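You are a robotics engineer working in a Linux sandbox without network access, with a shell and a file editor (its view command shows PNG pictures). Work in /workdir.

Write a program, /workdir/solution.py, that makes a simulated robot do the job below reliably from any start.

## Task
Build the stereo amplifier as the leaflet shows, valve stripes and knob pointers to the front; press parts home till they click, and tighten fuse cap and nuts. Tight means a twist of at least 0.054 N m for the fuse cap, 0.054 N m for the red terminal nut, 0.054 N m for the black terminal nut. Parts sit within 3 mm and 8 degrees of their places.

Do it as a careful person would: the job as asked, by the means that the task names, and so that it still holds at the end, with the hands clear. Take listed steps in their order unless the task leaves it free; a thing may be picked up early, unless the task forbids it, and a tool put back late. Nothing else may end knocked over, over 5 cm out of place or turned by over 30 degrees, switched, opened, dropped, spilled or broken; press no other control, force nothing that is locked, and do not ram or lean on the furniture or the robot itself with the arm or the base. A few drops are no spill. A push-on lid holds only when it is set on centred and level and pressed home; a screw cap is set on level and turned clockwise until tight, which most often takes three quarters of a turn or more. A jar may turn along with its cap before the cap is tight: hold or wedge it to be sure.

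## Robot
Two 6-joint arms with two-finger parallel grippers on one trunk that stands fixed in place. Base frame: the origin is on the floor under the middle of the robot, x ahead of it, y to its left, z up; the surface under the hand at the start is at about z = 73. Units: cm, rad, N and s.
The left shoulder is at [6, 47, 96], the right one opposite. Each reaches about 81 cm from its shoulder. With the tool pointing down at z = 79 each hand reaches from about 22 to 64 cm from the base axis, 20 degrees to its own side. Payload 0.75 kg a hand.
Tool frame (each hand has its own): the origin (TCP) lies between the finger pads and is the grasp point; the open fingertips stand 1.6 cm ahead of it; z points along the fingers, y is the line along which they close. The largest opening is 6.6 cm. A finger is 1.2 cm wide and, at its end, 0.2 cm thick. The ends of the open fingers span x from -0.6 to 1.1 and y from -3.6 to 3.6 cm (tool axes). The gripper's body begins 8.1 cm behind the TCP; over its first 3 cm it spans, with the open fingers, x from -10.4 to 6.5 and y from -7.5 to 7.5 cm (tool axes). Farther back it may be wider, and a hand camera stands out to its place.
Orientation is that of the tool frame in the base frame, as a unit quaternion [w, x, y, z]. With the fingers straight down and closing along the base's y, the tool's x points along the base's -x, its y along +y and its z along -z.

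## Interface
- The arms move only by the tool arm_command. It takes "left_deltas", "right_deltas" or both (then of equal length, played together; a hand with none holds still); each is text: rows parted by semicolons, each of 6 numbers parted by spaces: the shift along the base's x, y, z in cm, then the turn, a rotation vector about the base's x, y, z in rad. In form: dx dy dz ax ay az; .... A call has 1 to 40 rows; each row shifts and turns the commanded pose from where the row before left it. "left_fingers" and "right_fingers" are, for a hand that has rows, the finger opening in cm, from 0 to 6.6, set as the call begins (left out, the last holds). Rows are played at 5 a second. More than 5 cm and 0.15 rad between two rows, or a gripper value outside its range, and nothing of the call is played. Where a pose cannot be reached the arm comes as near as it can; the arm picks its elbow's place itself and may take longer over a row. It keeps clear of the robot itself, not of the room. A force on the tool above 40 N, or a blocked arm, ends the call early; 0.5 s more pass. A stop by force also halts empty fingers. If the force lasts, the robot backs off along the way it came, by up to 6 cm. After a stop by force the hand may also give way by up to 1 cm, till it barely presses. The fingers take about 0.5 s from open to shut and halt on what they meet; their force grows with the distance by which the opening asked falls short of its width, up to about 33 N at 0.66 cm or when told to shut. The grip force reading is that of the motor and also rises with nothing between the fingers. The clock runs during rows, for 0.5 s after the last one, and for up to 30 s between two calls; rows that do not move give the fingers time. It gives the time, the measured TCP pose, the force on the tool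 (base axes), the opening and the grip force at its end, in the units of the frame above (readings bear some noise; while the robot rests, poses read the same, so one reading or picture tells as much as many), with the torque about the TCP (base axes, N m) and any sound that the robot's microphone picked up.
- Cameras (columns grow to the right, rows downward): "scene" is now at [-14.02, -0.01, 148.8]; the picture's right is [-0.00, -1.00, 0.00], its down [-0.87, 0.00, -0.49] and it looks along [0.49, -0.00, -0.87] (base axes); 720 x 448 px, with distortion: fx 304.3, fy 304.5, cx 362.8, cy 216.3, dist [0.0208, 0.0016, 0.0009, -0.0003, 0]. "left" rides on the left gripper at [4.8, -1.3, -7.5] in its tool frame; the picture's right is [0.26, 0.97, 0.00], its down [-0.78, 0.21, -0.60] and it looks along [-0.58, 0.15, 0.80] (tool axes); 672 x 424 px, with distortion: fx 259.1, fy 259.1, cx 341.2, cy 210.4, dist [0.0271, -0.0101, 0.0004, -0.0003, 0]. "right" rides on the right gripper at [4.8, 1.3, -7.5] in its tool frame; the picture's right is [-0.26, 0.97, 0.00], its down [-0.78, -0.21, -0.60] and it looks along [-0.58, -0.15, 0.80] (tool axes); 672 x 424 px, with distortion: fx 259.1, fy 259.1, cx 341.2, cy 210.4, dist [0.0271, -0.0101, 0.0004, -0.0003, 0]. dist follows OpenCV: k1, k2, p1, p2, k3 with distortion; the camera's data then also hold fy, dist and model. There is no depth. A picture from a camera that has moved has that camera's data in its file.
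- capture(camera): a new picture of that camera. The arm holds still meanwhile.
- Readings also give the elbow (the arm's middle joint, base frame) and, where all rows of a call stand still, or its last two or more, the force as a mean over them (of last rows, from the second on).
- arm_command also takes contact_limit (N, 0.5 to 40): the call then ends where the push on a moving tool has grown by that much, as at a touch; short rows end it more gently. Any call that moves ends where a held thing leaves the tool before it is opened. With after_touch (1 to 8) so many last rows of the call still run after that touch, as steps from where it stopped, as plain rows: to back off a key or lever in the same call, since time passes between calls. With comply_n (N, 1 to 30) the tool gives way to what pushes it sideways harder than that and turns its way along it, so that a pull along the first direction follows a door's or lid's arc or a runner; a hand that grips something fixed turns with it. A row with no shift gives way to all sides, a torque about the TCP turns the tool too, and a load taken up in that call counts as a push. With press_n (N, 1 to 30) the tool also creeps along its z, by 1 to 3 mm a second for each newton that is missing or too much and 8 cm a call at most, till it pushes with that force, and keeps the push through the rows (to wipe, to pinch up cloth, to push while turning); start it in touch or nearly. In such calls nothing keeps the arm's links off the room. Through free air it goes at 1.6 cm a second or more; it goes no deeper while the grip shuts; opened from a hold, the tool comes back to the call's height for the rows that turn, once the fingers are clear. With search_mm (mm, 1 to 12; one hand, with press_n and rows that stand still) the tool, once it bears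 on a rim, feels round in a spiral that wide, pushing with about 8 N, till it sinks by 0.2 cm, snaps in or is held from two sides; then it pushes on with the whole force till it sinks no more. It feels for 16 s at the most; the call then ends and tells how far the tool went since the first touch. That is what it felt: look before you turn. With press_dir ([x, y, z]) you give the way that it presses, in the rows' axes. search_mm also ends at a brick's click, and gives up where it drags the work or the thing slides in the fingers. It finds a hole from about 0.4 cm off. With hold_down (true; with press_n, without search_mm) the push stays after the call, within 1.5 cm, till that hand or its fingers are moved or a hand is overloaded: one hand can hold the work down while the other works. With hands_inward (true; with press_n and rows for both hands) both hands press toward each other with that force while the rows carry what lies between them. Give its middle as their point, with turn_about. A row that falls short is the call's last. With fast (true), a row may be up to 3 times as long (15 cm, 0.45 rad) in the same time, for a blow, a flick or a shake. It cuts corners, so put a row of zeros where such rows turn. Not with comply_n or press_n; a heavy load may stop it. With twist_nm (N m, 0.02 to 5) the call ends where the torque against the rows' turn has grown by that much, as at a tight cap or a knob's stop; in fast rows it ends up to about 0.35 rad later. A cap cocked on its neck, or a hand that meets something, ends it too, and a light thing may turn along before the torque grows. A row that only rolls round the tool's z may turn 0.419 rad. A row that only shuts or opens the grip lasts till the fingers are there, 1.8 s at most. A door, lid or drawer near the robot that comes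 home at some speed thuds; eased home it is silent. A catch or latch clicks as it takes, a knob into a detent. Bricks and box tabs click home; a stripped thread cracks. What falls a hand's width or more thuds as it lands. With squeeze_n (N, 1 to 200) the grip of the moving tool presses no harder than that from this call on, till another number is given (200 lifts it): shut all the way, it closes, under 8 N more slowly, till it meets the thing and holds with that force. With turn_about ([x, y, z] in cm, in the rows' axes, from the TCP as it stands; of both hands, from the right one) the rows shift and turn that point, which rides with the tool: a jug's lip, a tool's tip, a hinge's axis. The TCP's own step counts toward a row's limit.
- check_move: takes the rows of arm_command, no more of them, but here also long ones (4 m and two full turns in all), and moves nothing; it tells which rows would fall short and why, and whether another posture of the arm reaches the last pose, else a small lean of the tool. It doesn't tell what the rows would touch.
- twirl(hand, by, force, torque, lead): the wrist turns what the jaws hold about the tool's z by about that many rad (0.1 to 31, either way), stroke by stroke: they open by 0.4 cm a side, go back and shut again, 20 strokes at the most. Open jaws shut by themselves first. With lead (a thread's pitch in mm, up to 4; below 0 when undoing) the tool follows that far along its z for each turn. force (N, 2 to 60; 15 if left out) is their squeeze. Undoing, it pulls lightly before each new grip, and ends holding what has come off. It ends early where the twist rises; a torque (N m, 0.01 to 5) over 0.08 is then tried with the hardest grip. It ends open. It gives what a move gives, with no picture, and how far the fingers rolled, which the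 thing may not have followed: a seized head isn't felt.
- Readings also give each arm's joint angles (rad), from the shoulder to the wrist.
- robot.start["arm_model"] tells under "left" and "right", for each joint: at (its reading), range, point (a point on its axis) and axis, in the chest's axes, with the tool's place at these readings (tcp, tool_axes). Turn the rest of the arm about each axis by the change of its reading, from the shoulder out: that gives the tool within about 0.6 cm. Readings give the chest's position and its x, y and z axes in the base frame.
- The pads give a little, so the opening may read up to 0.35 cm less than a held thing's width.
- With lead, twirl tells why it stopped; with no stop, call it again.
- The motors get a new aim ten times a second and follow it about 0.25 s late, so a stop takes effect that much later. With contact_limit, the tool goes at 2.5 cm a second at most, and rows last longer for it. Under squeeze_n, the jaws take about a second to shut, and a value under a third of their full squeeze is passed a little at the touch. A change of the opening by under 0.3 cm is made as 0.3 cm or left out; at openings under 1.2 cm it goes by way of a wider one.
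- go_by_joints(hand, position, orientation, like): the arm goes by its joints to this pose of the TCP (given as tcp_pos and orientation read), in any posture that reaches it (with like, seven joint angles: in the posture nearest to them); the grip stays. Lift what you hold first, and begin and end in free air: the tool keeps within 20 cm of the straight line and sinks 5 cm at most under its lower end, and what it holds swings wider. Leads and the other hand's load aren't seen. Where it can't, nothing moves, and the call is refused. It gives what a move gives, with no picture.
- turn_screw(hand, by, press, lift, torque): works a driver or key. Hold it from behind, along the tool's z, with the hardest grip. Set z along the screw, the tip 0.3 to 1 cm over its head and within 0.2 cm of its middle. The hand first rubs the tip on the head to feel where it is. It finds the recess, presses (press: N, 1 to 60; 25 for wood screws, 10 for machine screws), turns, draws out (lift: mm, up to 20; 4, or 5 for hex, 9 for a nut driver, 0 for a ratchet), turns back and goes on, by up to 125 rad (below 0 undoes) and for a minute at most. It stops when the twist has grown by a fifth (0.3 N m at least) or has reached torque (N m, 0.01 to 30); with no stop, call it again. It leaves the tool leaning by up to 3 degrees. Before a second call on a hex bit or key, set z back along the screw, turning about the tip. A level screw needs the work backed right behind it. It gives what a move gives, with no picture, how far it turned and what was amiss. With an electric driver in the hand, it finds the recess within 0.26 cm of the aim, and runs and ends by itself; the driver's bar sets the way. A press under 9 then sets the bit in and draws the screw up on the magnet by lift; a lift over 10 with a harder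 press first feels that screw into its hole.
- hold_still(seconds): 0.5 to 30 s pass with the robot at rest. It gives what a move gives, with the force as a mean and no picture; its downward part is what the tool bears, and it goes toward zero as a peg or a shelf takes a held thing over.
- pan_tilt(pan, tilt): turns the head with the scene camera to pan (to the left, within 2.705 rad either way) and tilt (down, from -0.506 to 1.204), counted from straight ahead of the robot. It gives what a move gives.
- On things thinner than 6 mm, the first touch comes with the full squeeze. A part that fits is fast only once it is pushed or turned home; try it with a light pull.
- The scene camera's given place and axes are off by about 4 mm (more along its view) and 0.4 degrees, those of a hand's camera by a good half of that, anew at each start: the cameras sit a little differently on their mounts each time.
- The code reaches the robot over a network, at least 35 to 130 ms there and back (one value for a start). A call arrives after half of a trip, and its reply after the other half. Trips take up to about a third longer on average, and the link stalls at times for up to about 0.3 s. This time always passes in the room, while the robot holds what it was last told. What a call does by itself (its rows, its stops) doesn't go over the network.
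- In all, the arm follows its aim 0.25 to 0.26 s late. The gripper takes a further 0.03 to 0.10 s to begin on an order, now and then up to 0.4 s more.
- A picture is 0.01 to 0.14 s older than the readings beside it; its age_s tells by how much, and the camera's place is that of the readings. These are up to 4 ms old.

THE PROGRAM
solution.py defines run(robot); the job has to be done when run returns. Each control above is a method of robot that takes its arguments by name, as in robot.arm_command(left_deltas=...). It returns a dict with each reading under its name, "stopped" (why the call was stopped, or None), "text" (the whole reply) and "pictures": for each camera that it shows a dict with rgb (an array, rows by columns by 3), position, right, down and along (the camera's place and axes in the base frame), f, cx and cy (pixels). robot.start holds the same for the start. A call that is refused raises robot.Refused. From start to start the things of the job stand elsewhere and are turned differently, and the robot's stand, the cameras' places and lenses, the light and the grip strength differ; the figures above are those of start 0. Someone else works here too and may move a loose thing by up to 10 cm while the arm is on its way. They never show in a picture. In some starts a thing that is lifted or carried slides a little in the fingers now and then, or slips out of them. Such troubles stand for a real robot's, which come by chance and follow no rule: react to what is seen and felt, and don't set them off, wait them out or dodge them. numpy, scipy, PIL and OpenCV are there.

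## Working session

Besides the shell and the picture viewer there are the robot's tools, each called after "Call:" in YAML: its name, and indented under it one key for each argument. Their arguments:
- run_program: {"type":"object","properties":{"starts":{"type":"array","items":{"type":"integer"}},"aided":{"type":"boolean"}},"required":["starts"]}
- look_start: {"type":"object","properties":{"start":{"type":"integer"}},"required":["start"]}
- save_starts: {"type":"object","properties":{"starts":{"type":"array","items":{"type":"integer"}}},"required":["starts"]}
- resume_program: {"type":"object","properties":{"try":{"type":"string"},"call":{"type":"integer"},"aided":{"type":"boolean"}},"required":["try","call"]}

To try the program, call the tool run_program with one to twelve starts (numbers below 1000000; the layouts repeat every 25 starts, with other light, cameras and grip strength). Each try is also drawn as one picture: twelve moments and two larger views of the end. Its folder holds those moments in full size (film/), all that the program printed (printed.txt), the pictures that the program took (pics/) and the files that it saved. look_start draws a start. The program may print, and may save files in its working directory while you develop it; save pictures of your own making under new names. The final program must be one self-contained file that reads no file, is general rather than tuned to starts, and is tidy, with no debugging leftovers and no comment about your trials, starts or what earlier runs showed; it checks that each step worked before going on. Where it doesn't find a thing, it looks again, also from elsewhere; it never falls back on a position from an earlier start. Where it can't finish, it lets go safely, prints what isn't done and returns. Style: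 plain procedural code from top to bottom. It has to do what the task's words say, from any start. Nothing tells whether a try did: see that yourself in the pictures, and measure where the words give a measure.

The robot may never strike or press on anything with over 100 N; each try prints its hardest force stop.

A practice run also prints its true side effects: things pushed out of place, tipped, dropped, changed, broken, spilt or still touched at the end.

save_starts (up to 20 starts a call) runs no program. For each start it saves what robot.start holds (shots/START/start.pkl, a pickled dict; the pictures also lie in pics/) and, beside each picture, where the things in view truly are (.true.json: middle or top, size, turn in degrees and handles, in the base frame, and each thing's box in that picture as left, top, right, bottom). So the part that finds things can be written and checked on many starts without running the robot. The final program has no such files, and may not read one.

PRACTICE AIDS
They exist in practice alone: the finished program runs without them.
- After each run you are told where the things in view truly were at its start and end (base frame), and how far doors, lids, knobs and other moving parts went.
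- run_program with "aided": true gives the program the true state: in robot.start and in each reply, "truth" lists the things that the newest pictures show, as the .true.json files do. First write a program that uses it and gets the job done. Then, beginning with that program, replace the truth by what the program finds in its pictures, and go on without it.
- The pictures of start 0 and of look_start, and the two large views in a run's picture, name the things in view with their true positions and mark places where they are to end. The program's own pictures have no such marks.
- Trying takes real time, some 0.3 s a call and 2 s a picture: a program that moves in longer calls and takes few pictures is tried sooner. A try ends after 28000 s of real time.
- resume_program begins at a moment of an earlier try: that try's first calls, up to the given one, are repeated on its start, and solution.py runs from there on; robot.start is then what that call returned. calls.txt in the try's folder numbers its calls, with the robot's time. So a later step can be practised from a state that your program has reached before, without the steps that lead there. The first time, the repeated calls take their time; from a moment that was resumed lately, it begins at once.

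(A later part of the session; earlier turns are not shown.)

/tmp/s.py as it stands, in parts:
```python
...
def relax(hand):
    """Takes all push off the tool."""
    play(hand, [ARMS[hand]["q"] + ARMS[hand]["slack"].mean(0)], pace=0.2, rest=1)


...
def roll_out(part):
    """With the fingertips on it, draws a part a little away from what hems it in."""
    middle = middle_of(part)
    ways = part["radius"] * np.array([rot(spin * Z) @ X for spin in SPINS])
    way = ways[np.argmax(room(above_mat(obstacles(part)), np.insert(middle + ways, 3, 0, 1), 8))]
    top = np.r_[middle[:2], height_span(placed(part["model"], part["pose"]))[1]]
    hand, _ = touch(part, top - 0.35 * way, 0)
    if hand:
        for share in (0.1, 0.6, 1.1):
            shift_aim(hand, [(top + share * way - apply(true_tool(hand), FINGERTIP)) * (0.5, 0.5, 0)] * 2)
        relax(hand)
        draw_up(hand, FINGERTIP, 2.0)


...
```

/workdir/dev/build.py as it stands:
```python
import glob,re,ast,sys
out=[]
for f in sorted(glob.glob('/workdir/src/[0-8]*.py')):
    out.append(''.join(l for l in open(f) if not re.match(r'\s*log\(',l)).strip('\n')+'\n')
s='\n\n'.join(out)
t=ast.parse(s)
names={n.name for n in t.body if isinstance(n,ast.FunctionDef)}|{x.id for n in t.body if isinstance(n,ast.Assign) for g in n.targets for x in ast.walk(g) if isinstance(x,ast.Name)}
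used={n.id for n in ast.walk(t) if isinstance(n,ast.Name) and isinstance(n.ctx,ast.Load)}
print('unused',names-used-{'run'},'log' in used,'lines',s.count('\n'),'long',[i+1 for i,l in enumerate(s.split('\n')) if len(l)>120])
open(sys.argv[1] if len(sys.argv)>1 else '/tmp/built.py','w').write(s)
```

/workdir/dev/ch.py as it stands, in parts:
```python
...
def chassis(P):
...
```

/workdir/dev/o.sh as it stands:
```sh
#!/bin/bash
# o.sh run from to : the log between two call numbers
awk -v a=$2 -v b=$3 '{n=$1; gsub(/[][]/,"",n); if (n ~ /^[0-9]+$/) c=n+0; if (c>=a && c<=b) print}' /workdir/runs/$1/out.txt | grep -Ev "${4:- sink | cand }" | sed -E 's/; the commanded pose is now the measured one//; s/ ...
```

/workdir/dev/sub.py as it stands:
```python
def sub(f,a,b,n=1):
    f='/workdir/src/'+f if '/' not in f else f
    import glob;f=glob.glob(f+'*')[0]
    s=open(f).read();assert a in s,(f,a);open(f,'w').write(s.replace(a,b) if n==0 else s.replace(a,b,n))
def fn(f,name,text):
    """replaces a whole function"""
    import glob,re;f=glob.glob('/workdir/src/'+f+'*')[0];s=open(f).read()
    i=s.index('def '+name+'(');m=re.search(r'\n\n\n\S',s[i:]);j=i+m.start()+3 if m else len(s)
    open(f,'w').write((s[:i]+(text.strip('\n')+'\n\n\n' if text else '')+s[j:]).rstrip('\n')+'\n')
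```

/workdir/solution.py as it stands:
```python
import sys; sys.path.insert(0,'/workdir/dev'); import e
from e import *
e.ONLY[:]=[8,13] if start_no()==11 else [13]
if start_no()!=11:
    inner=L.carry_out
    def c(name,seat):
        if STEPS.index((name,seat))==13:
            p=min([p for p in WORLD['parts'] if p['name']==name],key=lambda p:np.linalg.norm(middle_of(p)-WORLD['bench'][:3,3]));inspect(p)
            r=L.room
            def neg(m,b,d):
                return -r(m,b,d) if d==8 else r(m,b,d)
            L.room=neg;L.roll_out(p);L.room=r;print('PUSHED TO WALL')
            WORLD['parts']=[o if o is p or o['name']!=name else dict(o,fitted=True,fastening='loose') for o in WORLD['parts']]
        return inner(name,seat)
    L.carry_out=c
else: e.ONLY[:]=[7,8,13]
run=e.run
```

Call:
run_program:
  starts: [11,36]
  aided: true

```text
start 11: the program ran to its end; ended at 607 s after 337 calls; force stops 0; side effects: none; picture: runs/030_start11/film.png
truly, at the start (base frame, cm): cartridge fuse middle [60.7, -35.5, 75.6], turned -90.0 degrees; output valve middle [60.7, 39.0, 78.9], turned -115.0 degrees; rectifier valve middle [60.7, 24.0, 79.4], turned -70.0 degrees; output valve middle [60.7, 31.5, 78.9], turned -55.0 degrees; small driver valve middle [60.7, -23.0, 77.3], turned -75.0 degrees; valve shield middle [42.3, -8.2, 75.4], turned 0.0 degrees; smoothing capacitor middle [39.4, 12.0, 75.5], turned -35.0 degrees; output transformer middle [33.6, 36.7, 76.4], turned 180.0 degrees; pointer knob middle [42.7, 33.5, 75.0], turned -50.0 degrees; small driver valve middle [60.7, -29.5, 77.3], turned -120.0 degrees; valve shield middle [39.8, -20.4, 75.4], turned -3.0 degrees; smoothing capacitor middle [40.3, 18.9, 75.5],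 turned -121.0 degrees; output transformer middle [49.5, -46.3, 76.2], turned -90.0 degrees; pointer knob middle [42.7, 25.5, 75.0], turned -145.0 degrees; red terminal nut middle [49.8, -31.9, 74.8], turned 86.0 degrees; black terminal nut middle [40.1, -47.3, 73.8], turned 99.0 degrees
truly, at the end (base frame, cm): cartridge fuse middle [60.7, -35.5, 75.6], turned -90.0 degrees; output valve middle [60.7, 39.0, 78.9], turned -115.0 degrees; rectifier valve middle [60.7, 24.0, 79.4], turned -70.0 degrees; output valve middle [60.7, 31.5, 78.9], turned -55.0 degrees; small driver valve middle [60.7, -23.0, 77.3], turned -75.0 degrees; valve shield middle [39.3, -31.1, 75.4], turned 0.0 degrees; smoothing capacitor middle [39.4, 12.0, 75.5], turned -35.0 degrees; output transformer middle [60.4, 13.3, 82.5], turned 90.0 degrees; pointer knob middle [42.7, 33.5, 75.0], turned -50.0 degrees; small driver valve middle [60.7, -29.5, 77.3], turned -120.0 degrees; valve shield middle [50.8, 5.3, 82.4], turned -132.0 degrees; smoothing capacitor middle [40.3, 18.9, 75.5], turned -121.0 degrees; output transformer middle [60.4, -13.3, 82.5], turned -91.0 degrees; pointer knob middle [42.7, 25.5, 75.0], turned -145.0 degrees; red terminal nut middle [49.8, -31.9, 74.8], turned 86.0 degrees; black terminal nut middle [40.1, -47.3, 73.8], turned 99.0 degrees

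start 36: the program ran to its end; ended at 498 s after 272 calls; force stops 0; side effects: none; picture: runs/030_start36/film.png
truly, at the start (base frame, cm): cartridge fuse middle [60.7, -35.5, 75.6], turned -90.0 degrees; output valve middle [60.7, 39.0, 78.9], turned -115.0 degrees; rectifier valve middle [60.7, 24.0, 79.4], turned -70.0 degrees; output valve middle [60.7, 31.5, 78.9], turned -55.0 degrees; small driver valve middle [60.7, -23.0, 77.3], turned -75.0 degrees; valve shield middle [42.3, -8.2, 75.4], turned 0.0 degrees; smoothing capacitor middle [39.4, 12.0, 75.5], turned -35.0 degrees; output transformer middle [33.6, 36.7, 76.4], turned 180.0 degrees; pointer knob middle [42.7, 33.5, 75.0], turned -50.0 degrees; small driver valve middle [60.7, -29.5, 77.3], turned -120.0 degrees; valve shield middle [39.8, -20.4, 75.4], turned -3.0 degrees; smoothing capacitor middle [40.3, 18.8, 75.5], turned -121.0 degrees; output transformer middle [49.5, -46.3, 76.2], turned -90.0 degrees; pointer knob middle [42.7, 25.5, 75.0], turned -145.0 degrees; red terminal nut middle [49.8, -31.9, 74.8], turned 86.0 degrees; black terminal nut middle [40.1, -47.3, 73.8], turned 99.0 degrees
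truly, at the end (base frame, cm): cartridge fuse middle [60.7, -35.5, 75.6], turned -90.0 degrees; output valve middle [60.7, 39.0, 78.9], turned -115.0 degrees; rectifier valve middle [60.7, 24.0, 79.4], turned -70.0 degrees; output valve middle [60.7, 31.5, 78.9], turned -55.0 degrees; small driver valve middle [60.7, -23.0, 77.3], turned -75.0 degrees; valve shield middle [50.8, 5.3, 82.4], turned -59.0 degrees; smoothing capacitor middle [39.4, 12.0, 75.5], turned -35.0 degrees; output transformer middle [33.5, 36.8, 76.4], turned 180.0 degrees; pointer knob middle [42.7, 33.5, 75.0], turned -50.0 degrees; small driver valve middle [60.7, -29.5, 77.3], turned -120.0 degrees; valve shield middle [39.8, -20.4, 75.4], turned -3.0 degrees; smoothing capacitor middle [40.3, 18.9, 75.5], turned -121.0 degrees; output transformer middle [49.5, -46.4, 76.2], turned -90.0 degrees; pointer knob middle [42.7, 25.5, 75.0], turned -145.0 degrees; red terminal nut middle [49.8, -31.9, 74.8], turned 86.0 degrees; black terminal nut middle [40.1, -47.3, 73.8], turned 99.0 degrees
```

```bash
cd /workdir; dev/o.sh 030_start11 60 400 | grep -E "==|plan|hover|MOVED|SEAT|fail|top" | cut -c1-140; echo; dev/o.sh 030_start36 60 200 ' cand | held ' | cut -c1-150 | head -60
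```

```text
== cartridge fuse 0 90 t 227.5 cpu 20
== fuse cap 0 90 t 227.5 cpu 20
== pilot lamp jewel -15 90 t 227.5 cpu 20
== red terminal nut 15 90 t 227.5 cpu 20
== black terminal nut 15 90 t 227.5 cpu 20
== pointer knob -9.8 90 t 227.5 cpu 20
== pointer knob 9.8 90 t 227.5 cpu 20
== output transformer -13.3 90 t 227.5 cpu 20
  94 plan right pitch -60 h 2.3 w 5.12 to [7.0 -13.3 1.2]
    108 hover [0.1 0.1 -0.2] [0.1 -0.0 -0.3] 3 F [-4 1 4]
    124 hover [-0.2 0.0 10.8] [-0.4 -0.1 0.2] -4 F [6 2 -4]
  157 SEATED True [0.2 1.4 0.8] TRUE [7.0 -13.3 3.3] yaw -91.0 tilt 0
== output transformer 13.3 157 t 338.6 cpu 25
  162 plan left pitch -45 h 2.2 w 5.12 to [7.0 13.3 1.2]
    173 hover [0.3 0.5 -0.3] [0.0 -0.5 -0.2] 3 F [-4 3 4]
    194 hover [-0.8 0.6 10.4] [0.1 -0.1 -0.1] -6 F [11 -5 -5]
  228 SEATED True [0.5 1.8 0.7] TRUE [7.0 13.3 3.3] yaw 90.0 tilt 0
== smoothing capacitor -7 228 t 443.8 cpu 31
== smoothing capacitor 7 228 t 443.8 cpu 31
== small driver valve 5.3 228 t 443.8 cpu 31
== small driver valve -5.3 228 t 443.8 cpu 31
== valve shield 5.3 228 t 443.8 cpu 31
  233 plan right pitch -90 h 4.4 w 2.76 to [-13.9 -34.3 -3.8]
    241 hover [0.0 0.2 0.1] [-0.3 0.6 -0.4] 2 F [-4 -5 2]
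  265 plan right pitch -68 h 4.2 w 2.76 to [-2.6 5.3 0.0]
    274 hover [0.8 -0.4 0.3] [-0.2 0.4 -0.5] 2 F [-4 -5 2]
    290 hover [-0.4 1.1 59.5] [-1.4 0.4 0.3] 0 F [-3 -4 0]
  336 SEATED True [0.2 0.4 0.2] TRUE [-2.6 5.3 3.2] yaw -132.0 tilt 0
== valve shield -5.3 336 t 603.0 cpu 38
== output valve -10.5 336 t 603.0 cpu 38
== rectifier valve 0 336 t 603.0 cpu 38
== output valve 10.5 336 t 603.0 cpu 38

  89 SEARCH 27 views reach 100 missing []
== cartridge fuse 0 89 t 225.4 cpu 21
== fuse cap 0 89 t 225.4 cpu 21
== pilot lamp jewel -15 89 t 225.4 cpu 21
== red terminal nut 15 89 t 225.4 cpu 21
== black terminal nut 15 89 t 225.4 cpu 21
== pointer knob -9.8 89 t 225.4 cpu 21
== pointer knob 9.8 89 t 225.4 cpu 21
== output transformer -13.3 89 t 225.4 cpu 21
== output transformer 13.3 89 t 225.4 cpu 21
== smoothing capacitor -7 89 t 225.4 cpu 21
== smoothing capacitor 7 89 t 225.4 cpu 21
== small driver valve 5.3 89 t 225.4 cpu 21
== small driver valve -5.3 89 t 225.4 cpu 21
  93 inspect [91, 93] [0.63 0.58] d [0.1 0.2 0.2] [0 0 0] [0.78 32.32] [-11.1 -8.2 -3.8] t90 TRUE [-11.1 -8.2 -3.8] yaw 0.0 tilt 90
  94 top right 0.00
    105 sink [0.5 -0.2 2.6] [0.2 -0.1 0.2] 3 F [2 2 4]
    106 sink [0.3 -0.8 -0.2] [0.0 0.0 0.2] 4 F [-1 -2 4]
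    107 sink [0.5 -0.8 -0.3] [0.1 -0.0 0.2] 5 F [-3 -4 5]
    108 sink [1.1 -0.6 -0.2] [0.1 -0.2 0.2] 8 F [-3 -5 8]
   [109] MOVED valve shield [42.3, -8.2, 75.4] 90 -> [42.6, -8.2, 75.4] 90
PUSHED TO WALL
== valve shield 5.3 119 t 284.9 cpu 22
  123 inspect [121, 123] [0.60 0.58] d [4.2 0.2 -0.8] [0 -0 -0] [0.77 29.92] [-10.7 -8.1 -3.9] t89 TRUE [-10.7 -8.2 -3.8] yaw 0.0 tilt 90
  123 no plan
  124 top right 15.00
    132 sink [0.1 0.6 3.3] [0.3 0.0 -0.3] 3 F [2 2 3]
    133 sink [-0.1 0.7 1.4] [0.2 0.0 -0.2] 3 F [1 -0 3]
    134 sink [0.7 1.2 1.6] [0.4 -0.2 -0.2] 4 F [0 -0 4]
    135 sink [1.6 1.2 1.5] [0.4 -0.5 -0.1] 7 F [-1 -3 7]
   [136] MOVED valve shield [42.6, -8.2, 75.4] 90 -> [42.4, -8.1, 75.4] 90
   [137] MOVED valve shield [42.4, -8.1, 75.4] 90 -> [42.0, -8.1, 75.4] 90
   [138] MOVED valve shield [42.0, -8.1, 75.4] 90 -> [41.6, -8.1, 75.4] 90
   [139] MOVED valve shield [41.6, -8.1, 75.4] 90 -> [42.1, -8.1, 75.4] 90
  147 inspect [145, 147] [0.60 0.59] d [-6.0 0.3 0.7] [-1 -0 0] [0.75 32.75] [-11.3 -8.1 -3.8] t90 TRUE [-11.3 -8.1 -3.8] yaw 0.0 tilt 90
  147 plan right pitch -90 h 4.4 w 2.76 to [-11.9 -34.3 -3.8]
  149 before [149] [0.53] d [0.4 -0.4 0.1] [-0 -0 0] [0.83]
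   [152] MOVED valve shield [42.1, -8.1, 75.4] 90 -> [42.7, -8.1, 75.4] 90
    159 hover [0.3 -0.7 0.4] [-0.6 -0.1 -0.2] 4 F [6 10 3]
   [160] MOVED valve shield [42.7, -8.1, 75.4] 90 -> [42.5, -8.2, 75.4] 90
  160 grip [-0.07 0.05 0.02] 2.65
    174 sink [0.7 0.0 1.1] [0.1 -0.0 -0.1] 3 F [-4 -2 3]
    175 sink [0.9 0.3 -0.5] [0.3 -0.1 -0.3] 6 F [-4 -3 6]
    176 sink [1.0 0.4 -0.6] [0.3 -0.1 -0.3] 10 F [-3 -3 10]
  187 inspect [185, 187] [0.63 0.57] d [8.5 0.4 -0.3] [-1 150 1] [0.69 31.31] [-11.0 -31.1 -3.9] t90 TRUE [-11.0 -31.1 -3.8] yaw 0.0 tilt 90
  187 plan right pitch -68 h 4.2 w 2.76 to [-2.6 5.3 0.0]
  189 before [189] [0.64] d [-0.0 -0.5 0.1] [-0 -0 -0] [0.83]
    197 hover [-0.2 -0.8 -0.5] [0.1 0.3 0.3] 2 F [0 1 2]
  198 grip [-0.05 -0.02 -0.08] 2.65
```

```bash
cd /workdir/dev; python - <<'E'
from sub import *
sub('65','''(0.5, 0.5, 0)] * 2)
        relax(hand)
''','''(0.5, 0.5, 0)] * 2)
''')
E
python build.py /tmp/s.py; echo "import sys; sys.path.insert(0,'/workdir/dev'); import e; run=e.run" > /workdir/solution.py; cd ..; du -sh runs; df -h . | tail -1
```

```text
unused set() False lines 2308 long []
4.3G	runs
/dev/vda        252G  6.5G   75G   8% /
```

Call:
run_program:
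  starts: [15,17,18,19,25,26,27,31,34,37,38,61]
  aided: true

```text
start 15: the program ran to its end; ended at 3303 s after 1815 calls; force stops 1, the hardest at 40 N; side effects: none; picture: runs/031_start15/film.png
truly, at the start (base frame, cm): cartridge fuse middle [45.7, -25.5, 75.6], turned -90.0 degrees; output valve middle [45.7, 49.0, 78.9], turned -115.0 degrees; rectifier valve middle [45.7, 34.0, 79.4], turned -70.0 degrees; output valve middle [45.7, 41.5, 78.9], turned -55.0 degrees; small driver valve middle [45.7, -13.0, 77.3], turned -75.0 degrees; valve shield middle [27.9, -10.7, 75.4], turned -91.0 degrees; smoothing capacitor middle [32.6, 41.1, 75.5], turned -88.0 degrees; output transformer middle [34.8, 52.1, 76.9], turned -16.0 degrees; pointer knob middle [26.1, 45.3, 75.0], turned 77.0 degrees; small driver valve middle [45.7, -19.5, 77.3], turned -120.0 degrees; valve shield middle [26.1, -5.1, 75.4], turned -15.0 degrees; smoothing capacitor middle [36.4, 35.6, 75.5], turned 66.0 degrees; output transformer middle [49.3, -37.3, 76.1], turned -83.0 degrees; pointer knob middle [27.7, 35.5, 75.0], turned -145.0 degrees; red terminal nut middle [24.1, -26.0, 74.8], turned -84.0 degrees; black terminal nut middle [23.2, -21.3, 74.8], turned -158.0 degrees
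truly, at the end (base frame, cm): output valve middle [38.4, 20.5, 84.0], turned -90.0 degrees; rectifier valve middle [38.4, 10.0, 84.5], turned -91.0 degrees; output valve middle [38.4, -0.5, 84.0], turned -90.0 degrees; valve shield middle [35.8, 15.3, 82.4], turned -137.0 degrees; smoothing capacitor middle [45.4, 3.0, 82.1], turned 169.0 degrees; output transformer middle [45.4, 23.3, 82.5], turned -90.0 degrees; pointer knob middle [32.4, 19.8, 80.6], turned -92.0 degrees; valve shield middle [35.8, 4.7, 82.4], turned -136.0 degrees; smoothing capacitor middle [45.4, 17.0, 82.1], turned 179.0 degrees; output transformer middle [45.4, -3.3, 82.5], turned -90.0 degrees; pointer knob middle [32.5, 0.2, 80.6], turned -90.0 degrees; red terminal nut middle [36.6, 25.0, 80.8], turned -35.0 degrees; black terminal nut middle [32.0, 25.0, 80.8], turned -37.0 degrees; fuse cap middle [32.0, 10.0, 81.6], turned -78.0 degrees; pilot lamp jewel middle [34.2, -5.0, 80.4], turned -63.0 degrees; amplifier chassis middle [39.2, 10.0, 79.8], turned -90.0 degrees

start 17: the program ran to its end; ended at 4315 s after 2289 calls; force stops 2, the hardest at 50 N; side effects: none; picture: runs/031_start17/film.png
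truly, at the start (base frame, cm): cartridge fuse middle [60.7, -35.5, 75.6], turned -90.0 degrees; output valve middle [60.7, 39.0, 78.9], turned -115.0 degrees; rectifier valve middle [60.7, 24.0, 79.4], turned -70.0 degrees; output valve middle [60.7, 31.5, 78.9], turned -55.0 degrees; small driver valve middle [60.7, -23.0, 77.3], turned -75.0 degrees; valve shield middle [42.0, -23.8, 75.4], turned -16.0 degrees; smoothing capacitor middle [40.3, 5.4, 75.5], turned -79.0 degrees; output transformer middle [43.6, 41.4, 76.6], turned 27.0 degrees; pointer knob middle [42.7, 33.5, 75.0], turned -50.0 degrees; small driver valve middle [60.7, -29.5, 77.3], turned -120.0 degrees; valve shield middle [55.3, -30.6, 75.4], turned -147.0 degrees; smoothing capacitor middle [40.5, 19.4, 75.5], turned -53.0 degrees; output transformer middle [33.2, -24.6, 76.3], turned 180.0 degrees; pointer knob middle [42.7, 25.5, 75.0], turned -145.0 degrees; red terminal nut middle [53.6, -22.0, 74.8], turned 72.0 degrees; black terminal nut middle [41.8, -45.1, 73.8], turned -103.0 degrees
truly, at the end (base frame, cm): output valve middle [53.5, 10.5, 84.0], turned -90.0 degrees; rectifier valve middle [53.5, 0.0, 84.5], turned -91.0 degrees; output valve middle [53.4, -10.5, 84.0], turned -90.0 degrees; small driver valve middle [57.8, 8.5, 80.2], turned 130.0 degrees; valve shield middle [50.9, 5.3, 82.4], turned -150.0 degrees; smoothing capacitor middle [60.4, -7.0, 82.1], turned 169.0 degrees; output transformer middle [60.5, 13.3, 82.5], turned 90.0 degrees; pointer knob middle [47.5, 9.8, 80.6], turned -89.0 degrees; valve shield middle [50.8, -5.3, 82.4], turned -145.0 degrees; smoothing capacitor middle [60.5, 7.0, 82.1], turned -168.0 degrees; output transformer middle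 [60.4, -13.3, 82.5], turned -90.0 degrees; pointer knob middle [47.5, -9.8, 80.6], turned -90.0 degrees; red terminal nut middle [51.7, 15.0, 80.8], turned 104.0 degrees; black terminal nut middle [47.1, 15.0, 80.8], turned -150.0 degrees; fuse cap middle [47.1, 0.0, 81.6], turned -180.0 degrees; pilot lamp jewel middle [49.2, -15.0, 80.4], turned -91.0 degrees

start 18: the program ran to its end; ended at 2771 s after 1554 calls; force stops 0; side effects: none; picture: runs/031_start18/film.png
truly, at the start (base frame, cm): cartridge fuse middle [45.7, -25.5, 75.6], turned -90.0 degrees; output valve middle [45.7, 49.0, 78.9], turned -115.0 degrees; rectifier valve middle [45.7, 34.0, 79.4], turned -70.0 degrees; output valve middle [45.7, 41.5, 78.9], turned -55.0 degrees; small driver valve middle [45.7, -13.0, 77.3], turned -75.0 degrees; valve shield middle [25.9, -20.5, 75.4], turned 64.0 degrees; smoothing capacitor middle [36.7, 39.0, 76.9], turned -90.0 degrees; output transformer middle [34.6, 55.4, 76.3], turned 90.0 degrees; pointer knob middle [27.7, 43.5, 75.0], turned -50.0 degrees; small driver valve middle [45.7, -19.5, 77.3], turned -120.0 degrees; valve shield middle [34.5, -21.2, 75.4], turned 48.0 degrees; smoothing capacitor middle [34.1, 32.9, 75.5], turned -47.0 degrees; output transformer middle [27.6, -31.2, 76.6], turned -34.0 degrees; pointer knob middle [27.7, 35.5, 75.0], turned -145.0 degrees; red terminal nut middle [25.7, 8.7, 74.8], turned 114.0 degrees; black terminal nut middle [40.2, -39.5, 73.8], turned -84.0 degrees
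truly, at the end (base frame, cm): output valve middle [38.4, 20.5, 84.0], turned -90.0 degrees; rectifier valve middle [38.4, 10.0, 84.5], turned -90.0 degrees; output valve middle [38.4, -0.5, 84.0], turned -90.0 degrees; valve shield middle [35.8, 15.2, 82.4], turned -164.0 degrees; smoothing capacitor middle [45.4, 17.0, 82.1], turned 16.0 degrees; output transformer middle [45.4, 23.3, 82.5], turned 90.0 degrees; pointer knob middle [32.4, 19.7, 80.6], turned -90.0 degrees; valve shield middle [35.8, 4.6, 82.4], turned -58.0 degrees; smoothing capacitor middle [45.4, 3.0, 82.1], turned 174.0 degrees; output transformer middle [45.4, -3.3, 82.5], turned -90.0 degrees; pointer knob middle [32.4, 0.1, 80.6], turned -89.0 degrees; red terminal nut middle [36.6, 24.9, 80.8], turned 84.0 degrees; black terminal nut middle [32.0, 24.9, 80.8], turned 22.0 degrees; fuse cap middle [32.0, 9.9, 81.6], turned -76.0 degrees; pilot lamp jewel middle [34.2, -5.1, 80.4], turned -75.0 degrees; amplifier chassis middle [39.2, 10.0, 79.8], turned -90.0 degrees

start 19: the program ran to its end; ended at 2973 s after 1707 calls; force stops 0; side effects: none; picture: runs/031_start19/film.png
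truly, at the start (base frame, cm): cartridge fuse middle [55.7, -35.5, 75.6], turned -90.0 degrees; output valve middle [55.7, 39.0, 78.9], turned -115.0 degrees; rectifier valve middle [55.7, 24.0, 79.4], turned -70.0 degrees; output valve middle [55.7, 31.5, 78.9], turned -55.0 degrees; small driver valve middle [55.7, -23.0, 77.3], turned -75.0 degrees; valve shield middle [42.1, -35.1, 75.4], turned 15.0 degrees; smoothing capacitor middle [35.4, -0.2, 75.5], turned -61.0 degrees; output transformer middle [43.7, 43.3, 76.6], turned 90.0 degrees; pointer knob middle [37.7, 33.5, 75.0], turned -50.0 degrees; small driver valve middle [55.7, -29.5, 77.3], turned -120.0 degrees; valve shield middle [50.2, -31.6, 75.4], turned -72.0 degrees; smoothing capacitor middle [34.7, 12.3, 75.5], turned -14.0 degrees; output transformer middle [43.9, -47.3, 76.1], turned -53.0 degrees; pointer knob middle [37.7, 25.5, 75.0], turned -145.0 degrees; red terminal nut middle [50.4, -36.0, 74.8], turned 150.0 degrees; black terminal nut middle [30.0, -25.1, 74.8], turned 156.0 degrees
truly, at the end (base frame, cm): output valve middle [48.4, 10.6, 84.0], turned -90.0 degrees; rectifier valve middle [48.4, 0.1, 84.5], turned -90.0 degrees; output valve middle [48.4, -10.4, 84.0], turned -90.0 degrees; valve shield middle [45.8, -5.2, 82.4], turned 160.0 degrees; smoothing capacitor middle [55.4, 7.1, 82.1], turned -177.0 degrees; output transformer middle [55.4, 13.4, 82.5], turned 90.0 degrees; pointer knob middle [42.4, 9.9, 80.6], turned -90.0 degrees; valve shield middle [45.8, 5.4, 82.4], turned -154.0 degrees; smoothing capacitor middle [55.4, -6.9, 82.1], turned 126.0 degrees; output transformer middle [55.4, -13.2, 82.5], turned -91.0 degrees; pointer knob middle [42.4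, -9.7, 80.6], turned -89.0 degrees; red terminal nut middle [46.6, 15.1, 80.8], turned 34.0 degrees; black terminal nut middle [42.0, 15.1, 80.8], turned 66.0 degrees; fuse cap middle [42.0, 0.1, 81.6], turned -176.0 degrees; pilot lamp jewel middle [44.2, -14.9, 80.4], turned 170.0 degrees

start 25: the program ran to its end; ended at 3411 s after 1926 calls; force stops 0; side effects: none; picture: runs/031_start25/film.png
truly, at the start (base frame, cm): cartridge fuse middle [45.7, -25.5, 75.6], turned -90.0 degrees; output valve middle [45.7, 49.0, 78.9], turned -115.0 degrees; rectifier valve middle [45.7, 34.0, 79.4], turned -70.0 degrees; output valve middle [45.7, 41.5, 78.9], turned -55.0 degrees; small driver valve middle [46.3, -8.9, 75.0], turned -94.0 degrees; valve shield middle [30.7, -9.1, 75.4], turned 85.0 degrees; smoothing capacitor middle [34.8, 33.1, 75.5], turned -105.0 degrees; output transformer middle [31.9, 53.2, 76.6], turned 86.0 degrees; pointer knob middle [27.7, 43.5, 75.0], turned -50.0 degrees; small driver valve middle [45.7, -19.5, 77.3], turned -120.0 degrees; valve shield middle [24.5, -15.9, 75.4], turned -178.0 degrees; smoothing capacitor middle [24.8, 21.7, 75.5], turned 51.0 degrees; output transformer middle [55.9, -29.9, 76.0], turned -7.0 degrees; pointer knob middle [27.7, 35.5, 75.0], turned -145.0 degrees; red terminal nut middle [24.2, -10.8, 74.8], turned -72.0 degrees; black terminal nut middle [20.7, -14.6, 74.8], turned 162.0 degrees
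truly, at the end (base frame, cm): output valve middle [38.4, 20.5, 84.0], turned -89.0 degrees; rectifier valve middle [38.4, 10.0, 84.5], turned -90.0 degrees; output valve middle [38.4, -0.5, 84.0], turned -89.0 degrees; valve shield middle [35.8, 15.3, 82.4], turned -109.0 degrees; smoothing capacitor middle [45.4, 17.0, 82.1], turned 173.0 degrees; output transformer middle [45.4, 23.3, 82.5], turned 91.0 degrees; pointer knob middle [32.4, 19.8, 80.6], turned -90.0 degrees; valve shield middle [35.8, 4.7, 82.4], turned 177.0 degrees; smoothing capacitor middle [45.4, 3.0, 82.1], turned 160.0 degrees; output transformer middle [45.4, -3.3, 82.5], turned -91.0 degrees; pointer knob middle [32.4, 0.2, 80.6], turned -89.0 degrees; red terminal nut middle [36.6, 25.0, 80.8], turned -86.0 degrees; black terminal nut middle [32.0, 25.0, 80.8], turned -95.0 degrees; fuse cap middle [32.0, 10.0, 81.6], turned -167.0 degrees; pilot lamp jewel middle [34.2, -5.0, 80.4], turned -44.0 degrees; amplifier chassis middle [39.2, 10.0, 79.8], turned -90.0 degrees

start 26: the program ran to its end; ended at 3274 s after 1903 calls; force stops 2, the hardest at 49 N; side effects: none; picture: runs/031_start26/film.png
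truly, at the start (base frame, cm): cartridge fuse middle [60.7, -35.5, 75.6], turned -90.0 degrees; output valve middle [60.7, 39.0, 78.9], turned -115.0 degrees; rectifier valve middle [60.7, 24.0, 79.4], turned -70.0 degrees; output valve middle [60.7, 31.5, 78.9], turned -55.0 degrees; small driver valve middle [60.7, -23.0, 77.3], turned -75.0 degrees; valve shield middle [55.8, -20.6, 75.4], turned 36.0 degrees; smoothing capacitor middle [48.6, 31.2, 75.5], turned 59.0 degrees; output transformer middle [48.1, 45.2, 76.4], turned 90.0 degrees; pointer knob middle [42.7, 33.5, 75.0], turned -50.0 degrees; small driver valve middle [60.7, -29.5, 77.3], turned -120.0 degrees; valve shield middle [39.8, -17.7, 75.4], turned -9.0 degrees; smoothing capacitor middle [39.2, 17.3, 75.5], turned 66.0 degrees; output transformer middle [56.4, -44.6, 76.5], turned -90.0 degrees; pointer knob middle [42.7, 25.5, 75.0], turned -145.0 degrees; red terminal nut middle [44.8, -27.8, 74.8], turned -135.0 degrees; black terminal nut middle [39.2, -45.8, 73.8], turned -110.0 degrees
truly, at the end (base frame, cm): output valve middle [53.3, 10.6, 84.0], turned -92.0 degrees; rectifier valve middle [53.3, 0.1, 84.5], turned -91.0 degrees; output valve middle [53.4, -10.4, 84.0], turned -89.0 degrees; valve shield middle [50.7, -5.2, 82.4], turned 179.0 degrees; smoothing capacitor middle [60.3, 7.1, 82.1], turned 178.0 degrees; output transformer middle [60.3, 13.4, 82.5], turned 91.0 degrees; pointer knob middle [47.3, 9.9, 80.6], turned -90.0 degrees; valve shield middle [50.7, 5.4, 82.4], turned -134.0 degrees; smoothing capacitor middle [60.3, -6.9, 82.1], turned 134.0 degrees; output transformer middle [60.4, -13.2, 82.5], turned -90.0 degrees; pointer knob middle [47.4, -9.7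, 80.6], turned -94.0 degrees; red terminal nut middle [51.5, 15.1, 80.8], turned -164.0 degrees; black terminal nut middle [46.9, 15.1, 80.8], turned -170.0 degrees; fuse cap middle [46.9, 0.1, 81.6], turned -170.0 degrees; pilot lamp jewel middle [49.2, -14.9, 80.4], turned -176.0 degrees

start 27: the program ran to its end; ended at 3029 s after 1704 calls; force stops 1, the hardest at 40 N; side effects: none; picture: runs/031_start27/film.png
truly, at the start (base frame, cm): cartridge fuse middle [55.7, -35.5, 75.6], turned -90.0 degrees; output valve middle [55.7, 39.0, 78.9], turned -115.0 degrees; rectifier valve middle [55.7, 24.0, 79.4], turned -70.0 degrees; output valve middle [55.7, 31.5, 78.9], turned -55.0 degrees; small driver valve middle [55.7, -23.0, 77.3], turned -75.0 degrees; valve shield middle [49.7, -20.2, 75.4], turned 151.0 degrees; smoothing capacitor middle [49.4, 27.3, 75.5], turned -45.0 degrees; output transformer middle [41.4, 42.3, 76.6], turned 82.0 degrees; pointer knob middle [37.7, 33.5, 75.0], turned -50.0 degrees; small driver valve middle [55.7, -29.5, 77.3], turned -120.0 degrees; valve shield middle [36.2, -9.3, 75.4], turned -112.0 degrees; smoothing capacitor middle [49.1, 20.2, 75.5], turned 14.0 degrees; output transformer middle [31.9, -35.2, 76.6], turned 134.0 degrees; pointer knob middle [38.2, 23.7, 75.0], turned 149.0 degrees; red terminal nut middle [37.7, -27.1, 74.8], turned -33.0 degrees; black terminal nut middle [65.4, -37.8, 73.8], turned 100.0 degrees
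truly, at the end (base frame, cm): output valve middle [48.3, 10.5, 84.0], turned -90.0 degrees; rectifier valve middle [48.3, 0.0, 84.5], turned -91.0 degrees; output valve middle [48.3, -10.5, 84.0], turned -90.0 degrees; valve shield middle [45.7, 5.3, 82.4], turned -154.0 degrees; smoothing capacitor middle [55.3, 7.0, 82.1], turned 123.0 degrees; output transformer middle [55.3, 13.3, 82.5], turned 90.0 degrees; pointer knob middle [42.4, 9.8, 80.6], turned -91.0 degrees; valve shield middle [45.7, -5.3, 82.4], turned -173.0 degrees; smoothing capacitor middle [55.3, -7.0, 82.1], turned 139.0 degrees; output transformer middle [55.4, -13.3, 82.5], turned -90.0 degrees; pointer knob middle [42.4, -9.8, 80.6], turned -93.0 degrees; red terminal nut middle [46.5, 15.0, 80.8], turned -109.0 degrees; black terminal nut middle [41.9, 15.0, 80.8], turned 118.0 degrees; fuse cap middle [41.9, 0.0, 81.6], turned 179.0 degrees; pilot lamp jewel middle [44.2, -15.0, 80.4], turned -90.0 degrees

start 31: the program ran to its end; ended at 2918 s after 1675 calls; force stops 0; side effects: none; picture: runs/031_start31/film.png
truly, at the start (base frame, cm): cartridge fuse middle [45.7, -25.5, 75.6], turned -90.0 degrees; output valve middle [45.7, 49.0, 78.9], turned -115.0 degrees; rectifier valve middle [45.7, 34.0, 79.4], turned -70.0 degrees; output valve middle [45.7, 41.5, 78.9], turned -55.0 degrees; small driver valve middle [45.7, -13.0, 77.3], turned -75.0 degrees; valve shield middle [40.8, -22.2, 75.4], turned 13.0 degrees; smoothing capacitor middle [39.7, 38.8, 75.5], turned 75.0 degrees; output transformer middle [31.9, 52.6, 76.6], turned 94.0 degrees; pointer knob middle [27.7, 43.5, 75.0], turned -50.0 degrees; small driver valve middle [45.7,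 -19.5, 77.3], turned -120.0 degrees; valve shield middle [30.8, -12.4, 75.4], turned -19.0 degrees; smoothing capacitor middle [25.2, 26.2, 75.5], turned 8.0 degrees; output transformer middle [48.9, -40.2, 75.6], turned -34.0 degrees; pointer knob middle [27.7, 35.5, 75.0], turned -145.0 degrees; red terminal nut middle [24.4, -2.1, 74.8], turned -14.0 degrees; black terminal nut middle [36.3, -35.6, 73.8], turned -130.0 degrees
truly, at the end (base frame, cm): output valve middle [38.3, 20.4, 84.0], turned -90.0 degrees; rectifier valve middle [38.4, 9.9, 84.5], turned -90.0 degrees; output valve middle [38.4, -0.6, 84.0], turned -89.0 degrees; valve shield middle [35.8, 4.6, 82.4], turned -160.0 degrees; smoothing capacitor middle [45.4, 3.0, 82.1], turned 171.0 degrees; output transformer middle [45.3, 23.3, 82.5], turned 89.0 degrees; pointer knob middle [32.4, 19.7, 80.6], turned -91.0 degrees; valve shield middle [35.8, 15.2, 82.4], turned -140.0 degrees; smoothing capacitor middle [45.3, 17.0, 82.1], turned -55.0 degrees; output transformer middle [45.4, -3.3, 82.5], turned -90.0 degrees; pointer knob middle [32.4, 0.1, 80.6], turned -90.0 degrees; red terminal nut middle [36.5, 24.9, 80.8], turned 107.0 degrees; black terminal nut middle [31.9, 24.9, 80.8], turned 82.0 degrees; fuse cap middle [32.0, 9.9, 81.6], turned -166.0 degrees; pilot lamp jewel middle [34.2, -5.1, 80.4], turned -103.0 degrees; amplifier chassis middle [39.2, 9.9, 79.8], turned -90.0 degrees

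start 34: the program ran to its end; ended at 2851 s after 1588 calls; force stops 0; side effects: none; picture: runs/031_start34/film.png
truly, at the start (base frame, cm): cartridge fuse middle [55.7, -35.5, 75.6], turned -90.0 degrees; output valve middle [55.7, 39.0, 78.9], turned -115.0 degrees; rectifier valve middle [55.7, 24.0, 79.4], turned -70.0 degrees; output valve middle [55.7, 31.5, 78.9], turned -55.0 degrees; small driver valve middle [55.7, -19.0, 75.0], turned -85.0 degrees; valve shield middle [42.2, -22.6, 75.4], turned 93.0 degrees; smoothing capacitor middle [46.7, 29.0, 76.9], turned -90.0 degrees; output transformer middle [46.0, 44.7, 76.5], turned 90.0 degrees; pointer knob middle [41.1, 34.7, 75.0], turned 134.0 degrees; small driver valve middle [55.7, -29.5, 77.3], turned -120.0 degrees; valve shield middle [43.8, -28.9, 75.4], turned 8.0 degrees; smoothing capacitor middle [46.7, 22.5, 76.9], turned -90.0 degrees; output transformer middle [30.9, -29.8, 76.6], turned 174.0 degrees; pointer knob middle [39.4, 23.7, 75.0], turned -42.0 degrees; red terminal nut middle [35.6, -14.5, 74.8], turned 123.0 degrees; black terminal nut middle [59.7, -46.7, 73.8], turned -91.0 degrees
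truly, at the end (base frame, cm): output valve middle [48.4, 10.5, 84.0], turned -90.0 degrees; rectifier valve middle [48.4, 0.0, 84.5], turned -91.0 degrees; output valve middle [48.4, -10.5, 84.0], turned -91.0 degrees; valve shield middle [45.8, 5.3, 82.4], turned -47.0 degrees; smoothing capacitor middle [55.4, 7.0, 82.1], turned 136.0 degrees; output transformer middle [55.4, 13.3, 82.5], turned 90.0 degrees; pointer knob middle [42.4, 9.8, 80.6], turned -91.0 degrees; valve shield middle [45.8, -5.3, 82.4], turned -163.0 degrees; smoothing capacitor middle [55.4, -7.0, 82.1], turned -119.0 degrees; output transformer middle [55.4, -13.3, 82.5], turned -91.0 degrees; pointer knob middle [42.4, -9.8, 80.6], turned -89.0 degrees; red terminal nut middle [46.5, 15.0, 80.8], turned 36.0 degrees; black terminal nut middle [41.9, 15.0, 80.8], turned 94.0 degrees; fuse cap middle [42.0, 0.0, 81.6], turned 92.0 degrees; pilot lamp jewel middle [44.2, -15.0, 80.4], turned 167.0 degrees

start 37: the program ran to its end; ended at 3002 s after 1672 calls; force stops 0; side effects: none; picture: runs/031_start37/film.png
truly, at the start (base frame, cm): cartridge fuse middle [60.7, -35.5, 75.6], turned -90.0 degrees; output valve middle [60.7, 39.0, 78.9], turned -115.0 degrees; rectifier valve middle [60.7, 24.0, 79.4], turned -70.0 degrees; output valve middle [60.7, 31.5, 78.9], turned -55.0 degrees; small driver valve middle [60.7, -23.0, 77.3], turned -75.0 degrees; valve shield middle [39.3, -4.3, 75.4], turned -94.0 degrees; smoothing capacitor middle [44.0, 20.1, 75.5], turned 16.0 degrees; output transformer middle [40.8, 41.4, 76.6], turned 38.0 degrees; pointer knob middle [42.7, 33.5, 75.0], turned -50.0 degrees; small driver valve middle [60.7, -29.5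, 77.3], turned -120.0 degrees; valve shield middle [56.3, -33.4, 75.4], turned 22.0 degrees; smoothing capacitor middle [51.7, 22.5, 76.9], turned -90.0 degrees; output transformer middle [58.9, -47.7, 76.0], turned -101.0 degrees; pointer knob middle [42.7, 25.5, 75.0], turned -145.0 degrees; red terminal nut middle [39.8, -29.9, 74.8], turned 159.0 degrees; black terminal nut middle [35.7, -42.2, 74.8], turned 112.0 degrees
truly, at the end (base frame, cm): output valve middle [53.3, 10.6, 84.0], turned -89.0 degrees; rectifier valve middle [53.3, 0.1, 84.5], turned -90.0 degrees; output valve middle [53.3, -10.4, 84.0], turned -89.0 degrees; valve shield middle [50.7, -5.2, 82.4], turned -166.0 degrees; smoothing capacitor middle [60.3, -6.9, 82.1], turned -127.0 degrees; output transformer middle [60.2, 13.4, 82.5], turned 91.0 degrees; pointer knob middle [47.3, 9.9, 80.6], turned -87.0 degrees; valve shield middle [50.7, 5.4, 82.4], turned 135.0 degrees; smoothing capacitor middle [60.3, 7.1, 82.1], turned 180.0 degrees; output transformer middle [60.3, -13.2, 82.5], turned -90.0 degrees; pointer knob middle [47.3, -9.7, 80.6], turned -94.0 degrees; red terminal nut middle [51.4, 15.1, 80.8], turned 69.0 degrees; black terminal nut middle [46.8, 15.1, 80.8], turned 68.0 degrees; fuse cap middle [46.9, 0.1, 81.6], turned 167.0 degrees; pilot lamp jewel middle [49.1, -14.9, 80.4], turned -83.0 degrees

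start 38: the program ran to its end; ended at 2894 s after 1694 calls; force stops 2, the hardest at 46 N; side effects: none; picture: runs/031_start38/film.png
truly, at the start (base frame, cm): cartridge fuse middle [55.7, -35.5, 75.6], turned -90.0 degrees; output valve middle [55.7, 39.0, 78.9], turned -115.0 degrees; rectifier valve middle [55.7, 24.0, 79.4], turned -70.0 degrees; output valve middle [55.7, 31.5, 78.9], turned -55.0 degrees; small driver valve middle [55.7, -23.0, 77.3], turned -75.0 degrees; valve shield middle [48.2, -21.9, 75.4], turned -47.0 degrees; smoothing capacitor middle [44.5, 30.5, 75.5], turned 62.0 degrees; output transformer middle [45.1, 42.2, 76.9], turned -170.0 degrees; pointer knob middle [37.7, 33.5, 75.0], turned -50.0 degrees; small driver valve middle [55.7, -29.5, 77.3], turned -120.0 degrees; valve shield middle [51.4, -27.9, 75.4], turned 0.0 degrees; smoothing capacitor middle [35.9, 16.3, 75.5], turned -91.0 degrees; output transformer middle [48.4, -45.9, 76.2], turned -89.0 degrees; pointer knob middle [37.7, 25.5, 75.0], turned -145.0 degrees; red terminal nut middle [34.1, -28.3, 74.8], turned 35.0 degrees; black terminal nut middle [26.1, -33.8, 73.8], turned -129.0 degrees
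truly, at the end (base frame, cm): output valve middle [48.4, 10.5, 84.0], turned -90.0 degrees; rectifier valve middle [48.4, 0.0, 84.5], turned -91.0 degrees; output valve middle [48.4, -10.5, 84.0], turned -90.0 degrees; valve shield middle [45.8, -5.3, 82.4], turned -75.0 degrees; smoothing capacitor middle [55.4, 7.0, 82.1], turned 79.0 degrees; output transformer middle [55.4, 13.3, 82.5], turned 90.0 degrees; pointer knob middle [42.4, 9.8, 80.6], turned -90.0 degrees; valve shield middle [45.8, 5.3, 82.4], turned -168.0 degrees; smoothing capacitor middle [55.4, -7.0, 82.1], turned 142.0 degrees; output transformer middle [55.4, -13.3, 82.5], turned -90.0 degrees; pointer knob middle [42.4, -9.8, 80.6], turned -90.0 degrees; red terminal nut middle [46.6, 15.0, 80.8], turned 83.0 degrees; black terminal nut middle [42.0, 15.0, 80.8], turned -97.0 degrees; fuse cap middle [42.0, 0.0, 81.6], turned -164.0 degrees; pilot lamp jewel middle [44.2, -15.0, 80.4], turned -76.0 degrees

start 61: the program ran to its end; ended at 3191 s after 1845 calls; force stops 1, the hardest at 40 N; side effects: none; picture: runs/031_start61/film.png
truly, at the start (base frame, cm): cartridge fuse middle [60.7, -35.5, 75.6], turned -90.0 degrees; output valve middle [60.7, 39.0, 78.9], turned -115.0 degrees; rectifier valve middle [60.7, 24.0, 79.4], turned -70.0 degrees; output valve middle [60.7, 31.5, 78.9], turned -55.0 degrees; small driver valve middle [60.7, -23.0, 77.3], turned -75.0 degrees; valve shield middle [42.3, -8.2, 75.4], turned 0.0 degrees; smoothing capacitor middle [39.4, 12.0, 75.5], turned -35.0 degrees; output transformer middle [33.6, 36.7, 76.4], turned 180.0 degrees; pointer knob middle [42.7, 33.5, 75.0], turned -50.0 degrees; small driver valve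 middle [60.7, -29.5, 77.3], turned -120.0 degrees; valve shield middle [39.8, -20.4, 75.4], turned -3.0 degrees; smoothing capacitor middle [40.3, 18.9, 75.5], turned -121.0 degrees; output transformer middle [49.5, -46.3, 76.2], turned -90.0 degrees; pointer knob middle [42.7, 25.5, 75.0], turned -145.0 degrees; red terminal nut middle [49.8, -31.9, 74.8], turned 86.0 degrees; black terminal nut middle [40.1, -47.3, 73.8], turned 99.0 degrees
truly, at the end (base frame, cm): output valve middle [53.3, 10.5, 84.0], turned -90.0 degrees; rectifier valve middle [53.3, 0.0, 84.5], turned -90.0 degrees; output valve middle [53.4, -10.5, 84.0], turned -90.0 degrees; valve shield middle [50.8, -5.3, 82.4], turned -45.0 degrees; smoothing capacitor middle [60.4, -7.0, 82.1], turned 163.0 degrees; output transformer middle [60.3, 13.3, 82.5], turned 91.0 degrees; pointer knob middle [47.3, 9.8, 80.6], turned -90.0 degrees; valve shield middle [50.7, 5.3, 82.4], turned -134.0 degrees; smoothing capacitor middle [60.3, 7.0, 82.1], turned -14.0 degrees; output transformer middle [60.4, -13.3, 82.5], turned -90.0 degrees; pointer knob middle [47.4, -9.8, 80.6], turned -90.0 degrees; red terminal nut middle [51.5, 15.0, 80.8], turned 133.0 degrees; black terminal nut middle [46.9, 15.0, 80.8], turned -21.0 degrees; fuse cap middle [46.9, 0.0, 81.6], turned -168.0 degrees; pilot lamp jewel middle [49.2, -15.0, 80.4], turned -48.0 degrees
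```

```bash
cd /workdir
cat dev/ov.sh; for d in runs/031_*; do echo "$d: $(grep -E "STEP FAILED|put failed|no plan|left the tool|pop|thud|force|Traceback|SEARCH.*missing \['|Not done|spring|blocked" $d/out.txt | sed -E "s/.*\[([0-9]+)\].*(left the tool|pop|thud|force|blocked).*/\1 \2/; s/^ +//; s/views reach//" | tr '\n' ';')"; done
```

```text
#!/bin/bash
# overview of runs
for r in /workdir/runs/$1; do echo "#### $(basename $r)"; grep -E "^==|FAILED|put failed|SEARCH|no plan|Traceback|Error|stopped|pop|thud|crack|MOVED|INJECT| top |END|Not done|Had to|heard to${2:+|$2}" $r/out.txt | grep -Ev "torque grew|it sank and|push on the tool grew|touch" | sed -E "s/^== ([a-z]+) ([a-z]+).* ([0-9]+) t .*/|\1\2@\3/; s/^ +//; s/\(the readings.*//; s/; the commanded.*//; s/views reach//" | cut -c1-130 | tr '\n' ' ' | sed 's/|/\n/g' | awk 'NF>1{if(p)print ""; print; p=0} NF==1{printf "%s ",$1; p=1}'; echo; done
runs/031_start15: 513 put failed;1234 force;
runs/031_start17: 1172 force;1173 pop;1183 put failed;1207 SEARCH 5  14 missing ['small driver valve'];1405 no plan;1456 no plan;1478 no plan;1601 SEARCH 47  100 missing ['small driver valve'];1716 no plan;1743 no plan;1770 no plan;1799 no plan;1827 no plan;1853 no plan;1883 no plan;STEP FAILED;2144 force;
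runs/031_start18: 
runs/031_start19: 
runs/031_start25: 332 put failed;393 put failed;
runs/031_start26: 354 force;1143 force;1279 put failed;
runs/031_start27: 1563 force;
runs/031_start31: 
runs/031_start34: 
runs/031_start37: 1081 pop;
runs/031_start38: 301 force;332 force;350 pop;
runs/031_start61: 853 force;1206 put failed;
```

```bash
cd /workdir; dev/o.sh 031_start17 1095 1215 ' cand ' | cut -c1-160 | head -90
```

```text
  1101 inspect [1099, 1101] [0.66 0.45] d [1.9 0.4 -0.2] [0 -1 -0] [0.77 inf] [7.0 7.0 2.9] t0 TRUE [7.0 7.0 2.9] yaw -168.0 tilt 0
  1101 SEATED True [0.7 -0.3 0.5] TRUE [7.0 7.0 2.9] yaw -168.0 tilt 0
== small driver valve 5.3 1101 t 2027.1 cpu 71
  1107 inspect [1104, 1107] [0.68 0.62] d [-0.7 0.1 0.7] [1 -1 10] [0.61 14.37] [7.3 -23.0 -1.6] t0 y-74 TRUE [7.3 -23.0 -1.9] yaw -75.0 tilt 0
  1109 inspect [1104, 1107, 1109] [0.68 0.62 0.71] d [0.2 -0.1 0.1] [0 -0 -1] [0.60 16.74] [7.3 -23.0 -1.6] t0 y-75 TRUE [7.3 -23.0 -1.9] yaw -75.0 tilt 0
  1109 plan right pitch -35 h 1.1 w 2.08 to [-2.6 5.3 0.9]
  1111 before [1111] [0.58] d [-0.0 0.2 -0.1] [0 0 -1] [0.59]
    1121 hover [-0.4 0.1 -2.5] [0.3 0.2 1.2] 2 F [-2 0 2]
  1122 grip [-0.14 -0.04 -0.20] 1.94
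  1128 held [1128] [0.67] d [0.2 0.8 -0.6] [-1 0 -0] [0.69]
  1132 held [1131, 1132] [0.55 0.64] d [-0.4 -0.7 0.5] [1 -1 -0] [0.63]
  1135 held [1134, 1135] [0.46 0.63] d [-0.1 -0.1 -0.0] [-0 0 -0] [0.63]
    1159 hover [0.3 -0.1 6.2] [-0.7 0.7 -0.3] 3 F [10 10 4]
    1160 sink [0.3 -0.1 6.2] [-0.7 0.7 -0.3] 4 F [6 6 5]
    1161 sink [0.4 0.1 6.2] [-0.7 0.7 -0.3] 4 F [5 6 5]
    1162 sink [0.4 0.3 6.1] [-0.4 0.6 -0.4] 7 F [8 7 8]
    1163 push [-0.2 0.1 4.3] [-0.5 -0.0 0.2] 9 F [11 12 10]
    1164 sink [-0.3 0.0 4.1] [-0.5 -0.1 0.3] 11 F [12 14 12]
  1167 held [1166, 1167] [0.39 0.61] d [0.3 0.4 0.1] [1 -0 -0] [0.64]
  1167 misfit [0.07 0.47 0.01] True True False
    1168 push [-0.2 0.6 4.8] [-0.1 -0.3 0.4] 9 F [8 9 10]
    1169 push [-1.5 -2.2 2.8] [-0.6 0.4 0.4] 16 F [4 3 16]
    1170 push [-1.6 -2.3 1.9] [0.3 -0.4 0.3] 25 F [14 15 26]
    1171 push [-1.6 -2.2 1.7] [0.2 -0.4 0.4] 23 F [-7 -9 23]
   [1172] ['heard: snap', 'stopped in row 2 (right hand): the force on the tool passed its limit at 50 N ']
   [1173] ['heard: pop']
  1175 held [1174, 1175] [0.38 0.65] d [0.0 0.0 0.0] [0 0 0] [0.25]
  1175 misfit [1.14 -0.62 0.01] False False False
  1183 held [1182, 1183] [0.62 0.66] d [0.0 0.0 0.0] [0 0 0] [0.25]
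  1183 put failed
  1196 inspect [1194, 1196] [0.64 0.67] d [3.6 -2.0 7.4] [2 -3 80] [0.21 1.35] [-2.4 4.0 7.2] t3 y-10 TRUE [1.3 8.1 1.0] yaw 108.0 tilt 90
  1207 SEARCH 5 views reach 14 missing ['small driver valve']
  1211 inspect [1209, 1211] [0.63 0.73] d [0.7 1.2 0.1] [1 -1 -34] [0.62 15.68] [7.3 -29.5 -1.6] t0 y-119 TRUE [7.3 -29.5 -1.9] yaw -120.0 tilt 0
  1211 plan right pitch -45 h 1.1 w 2.08 to [-2.6 5.3 0.9]
  1213 before [1213] [0.68] d [0.2 0.2 -0.3] [0 0 1] [0.64]
```

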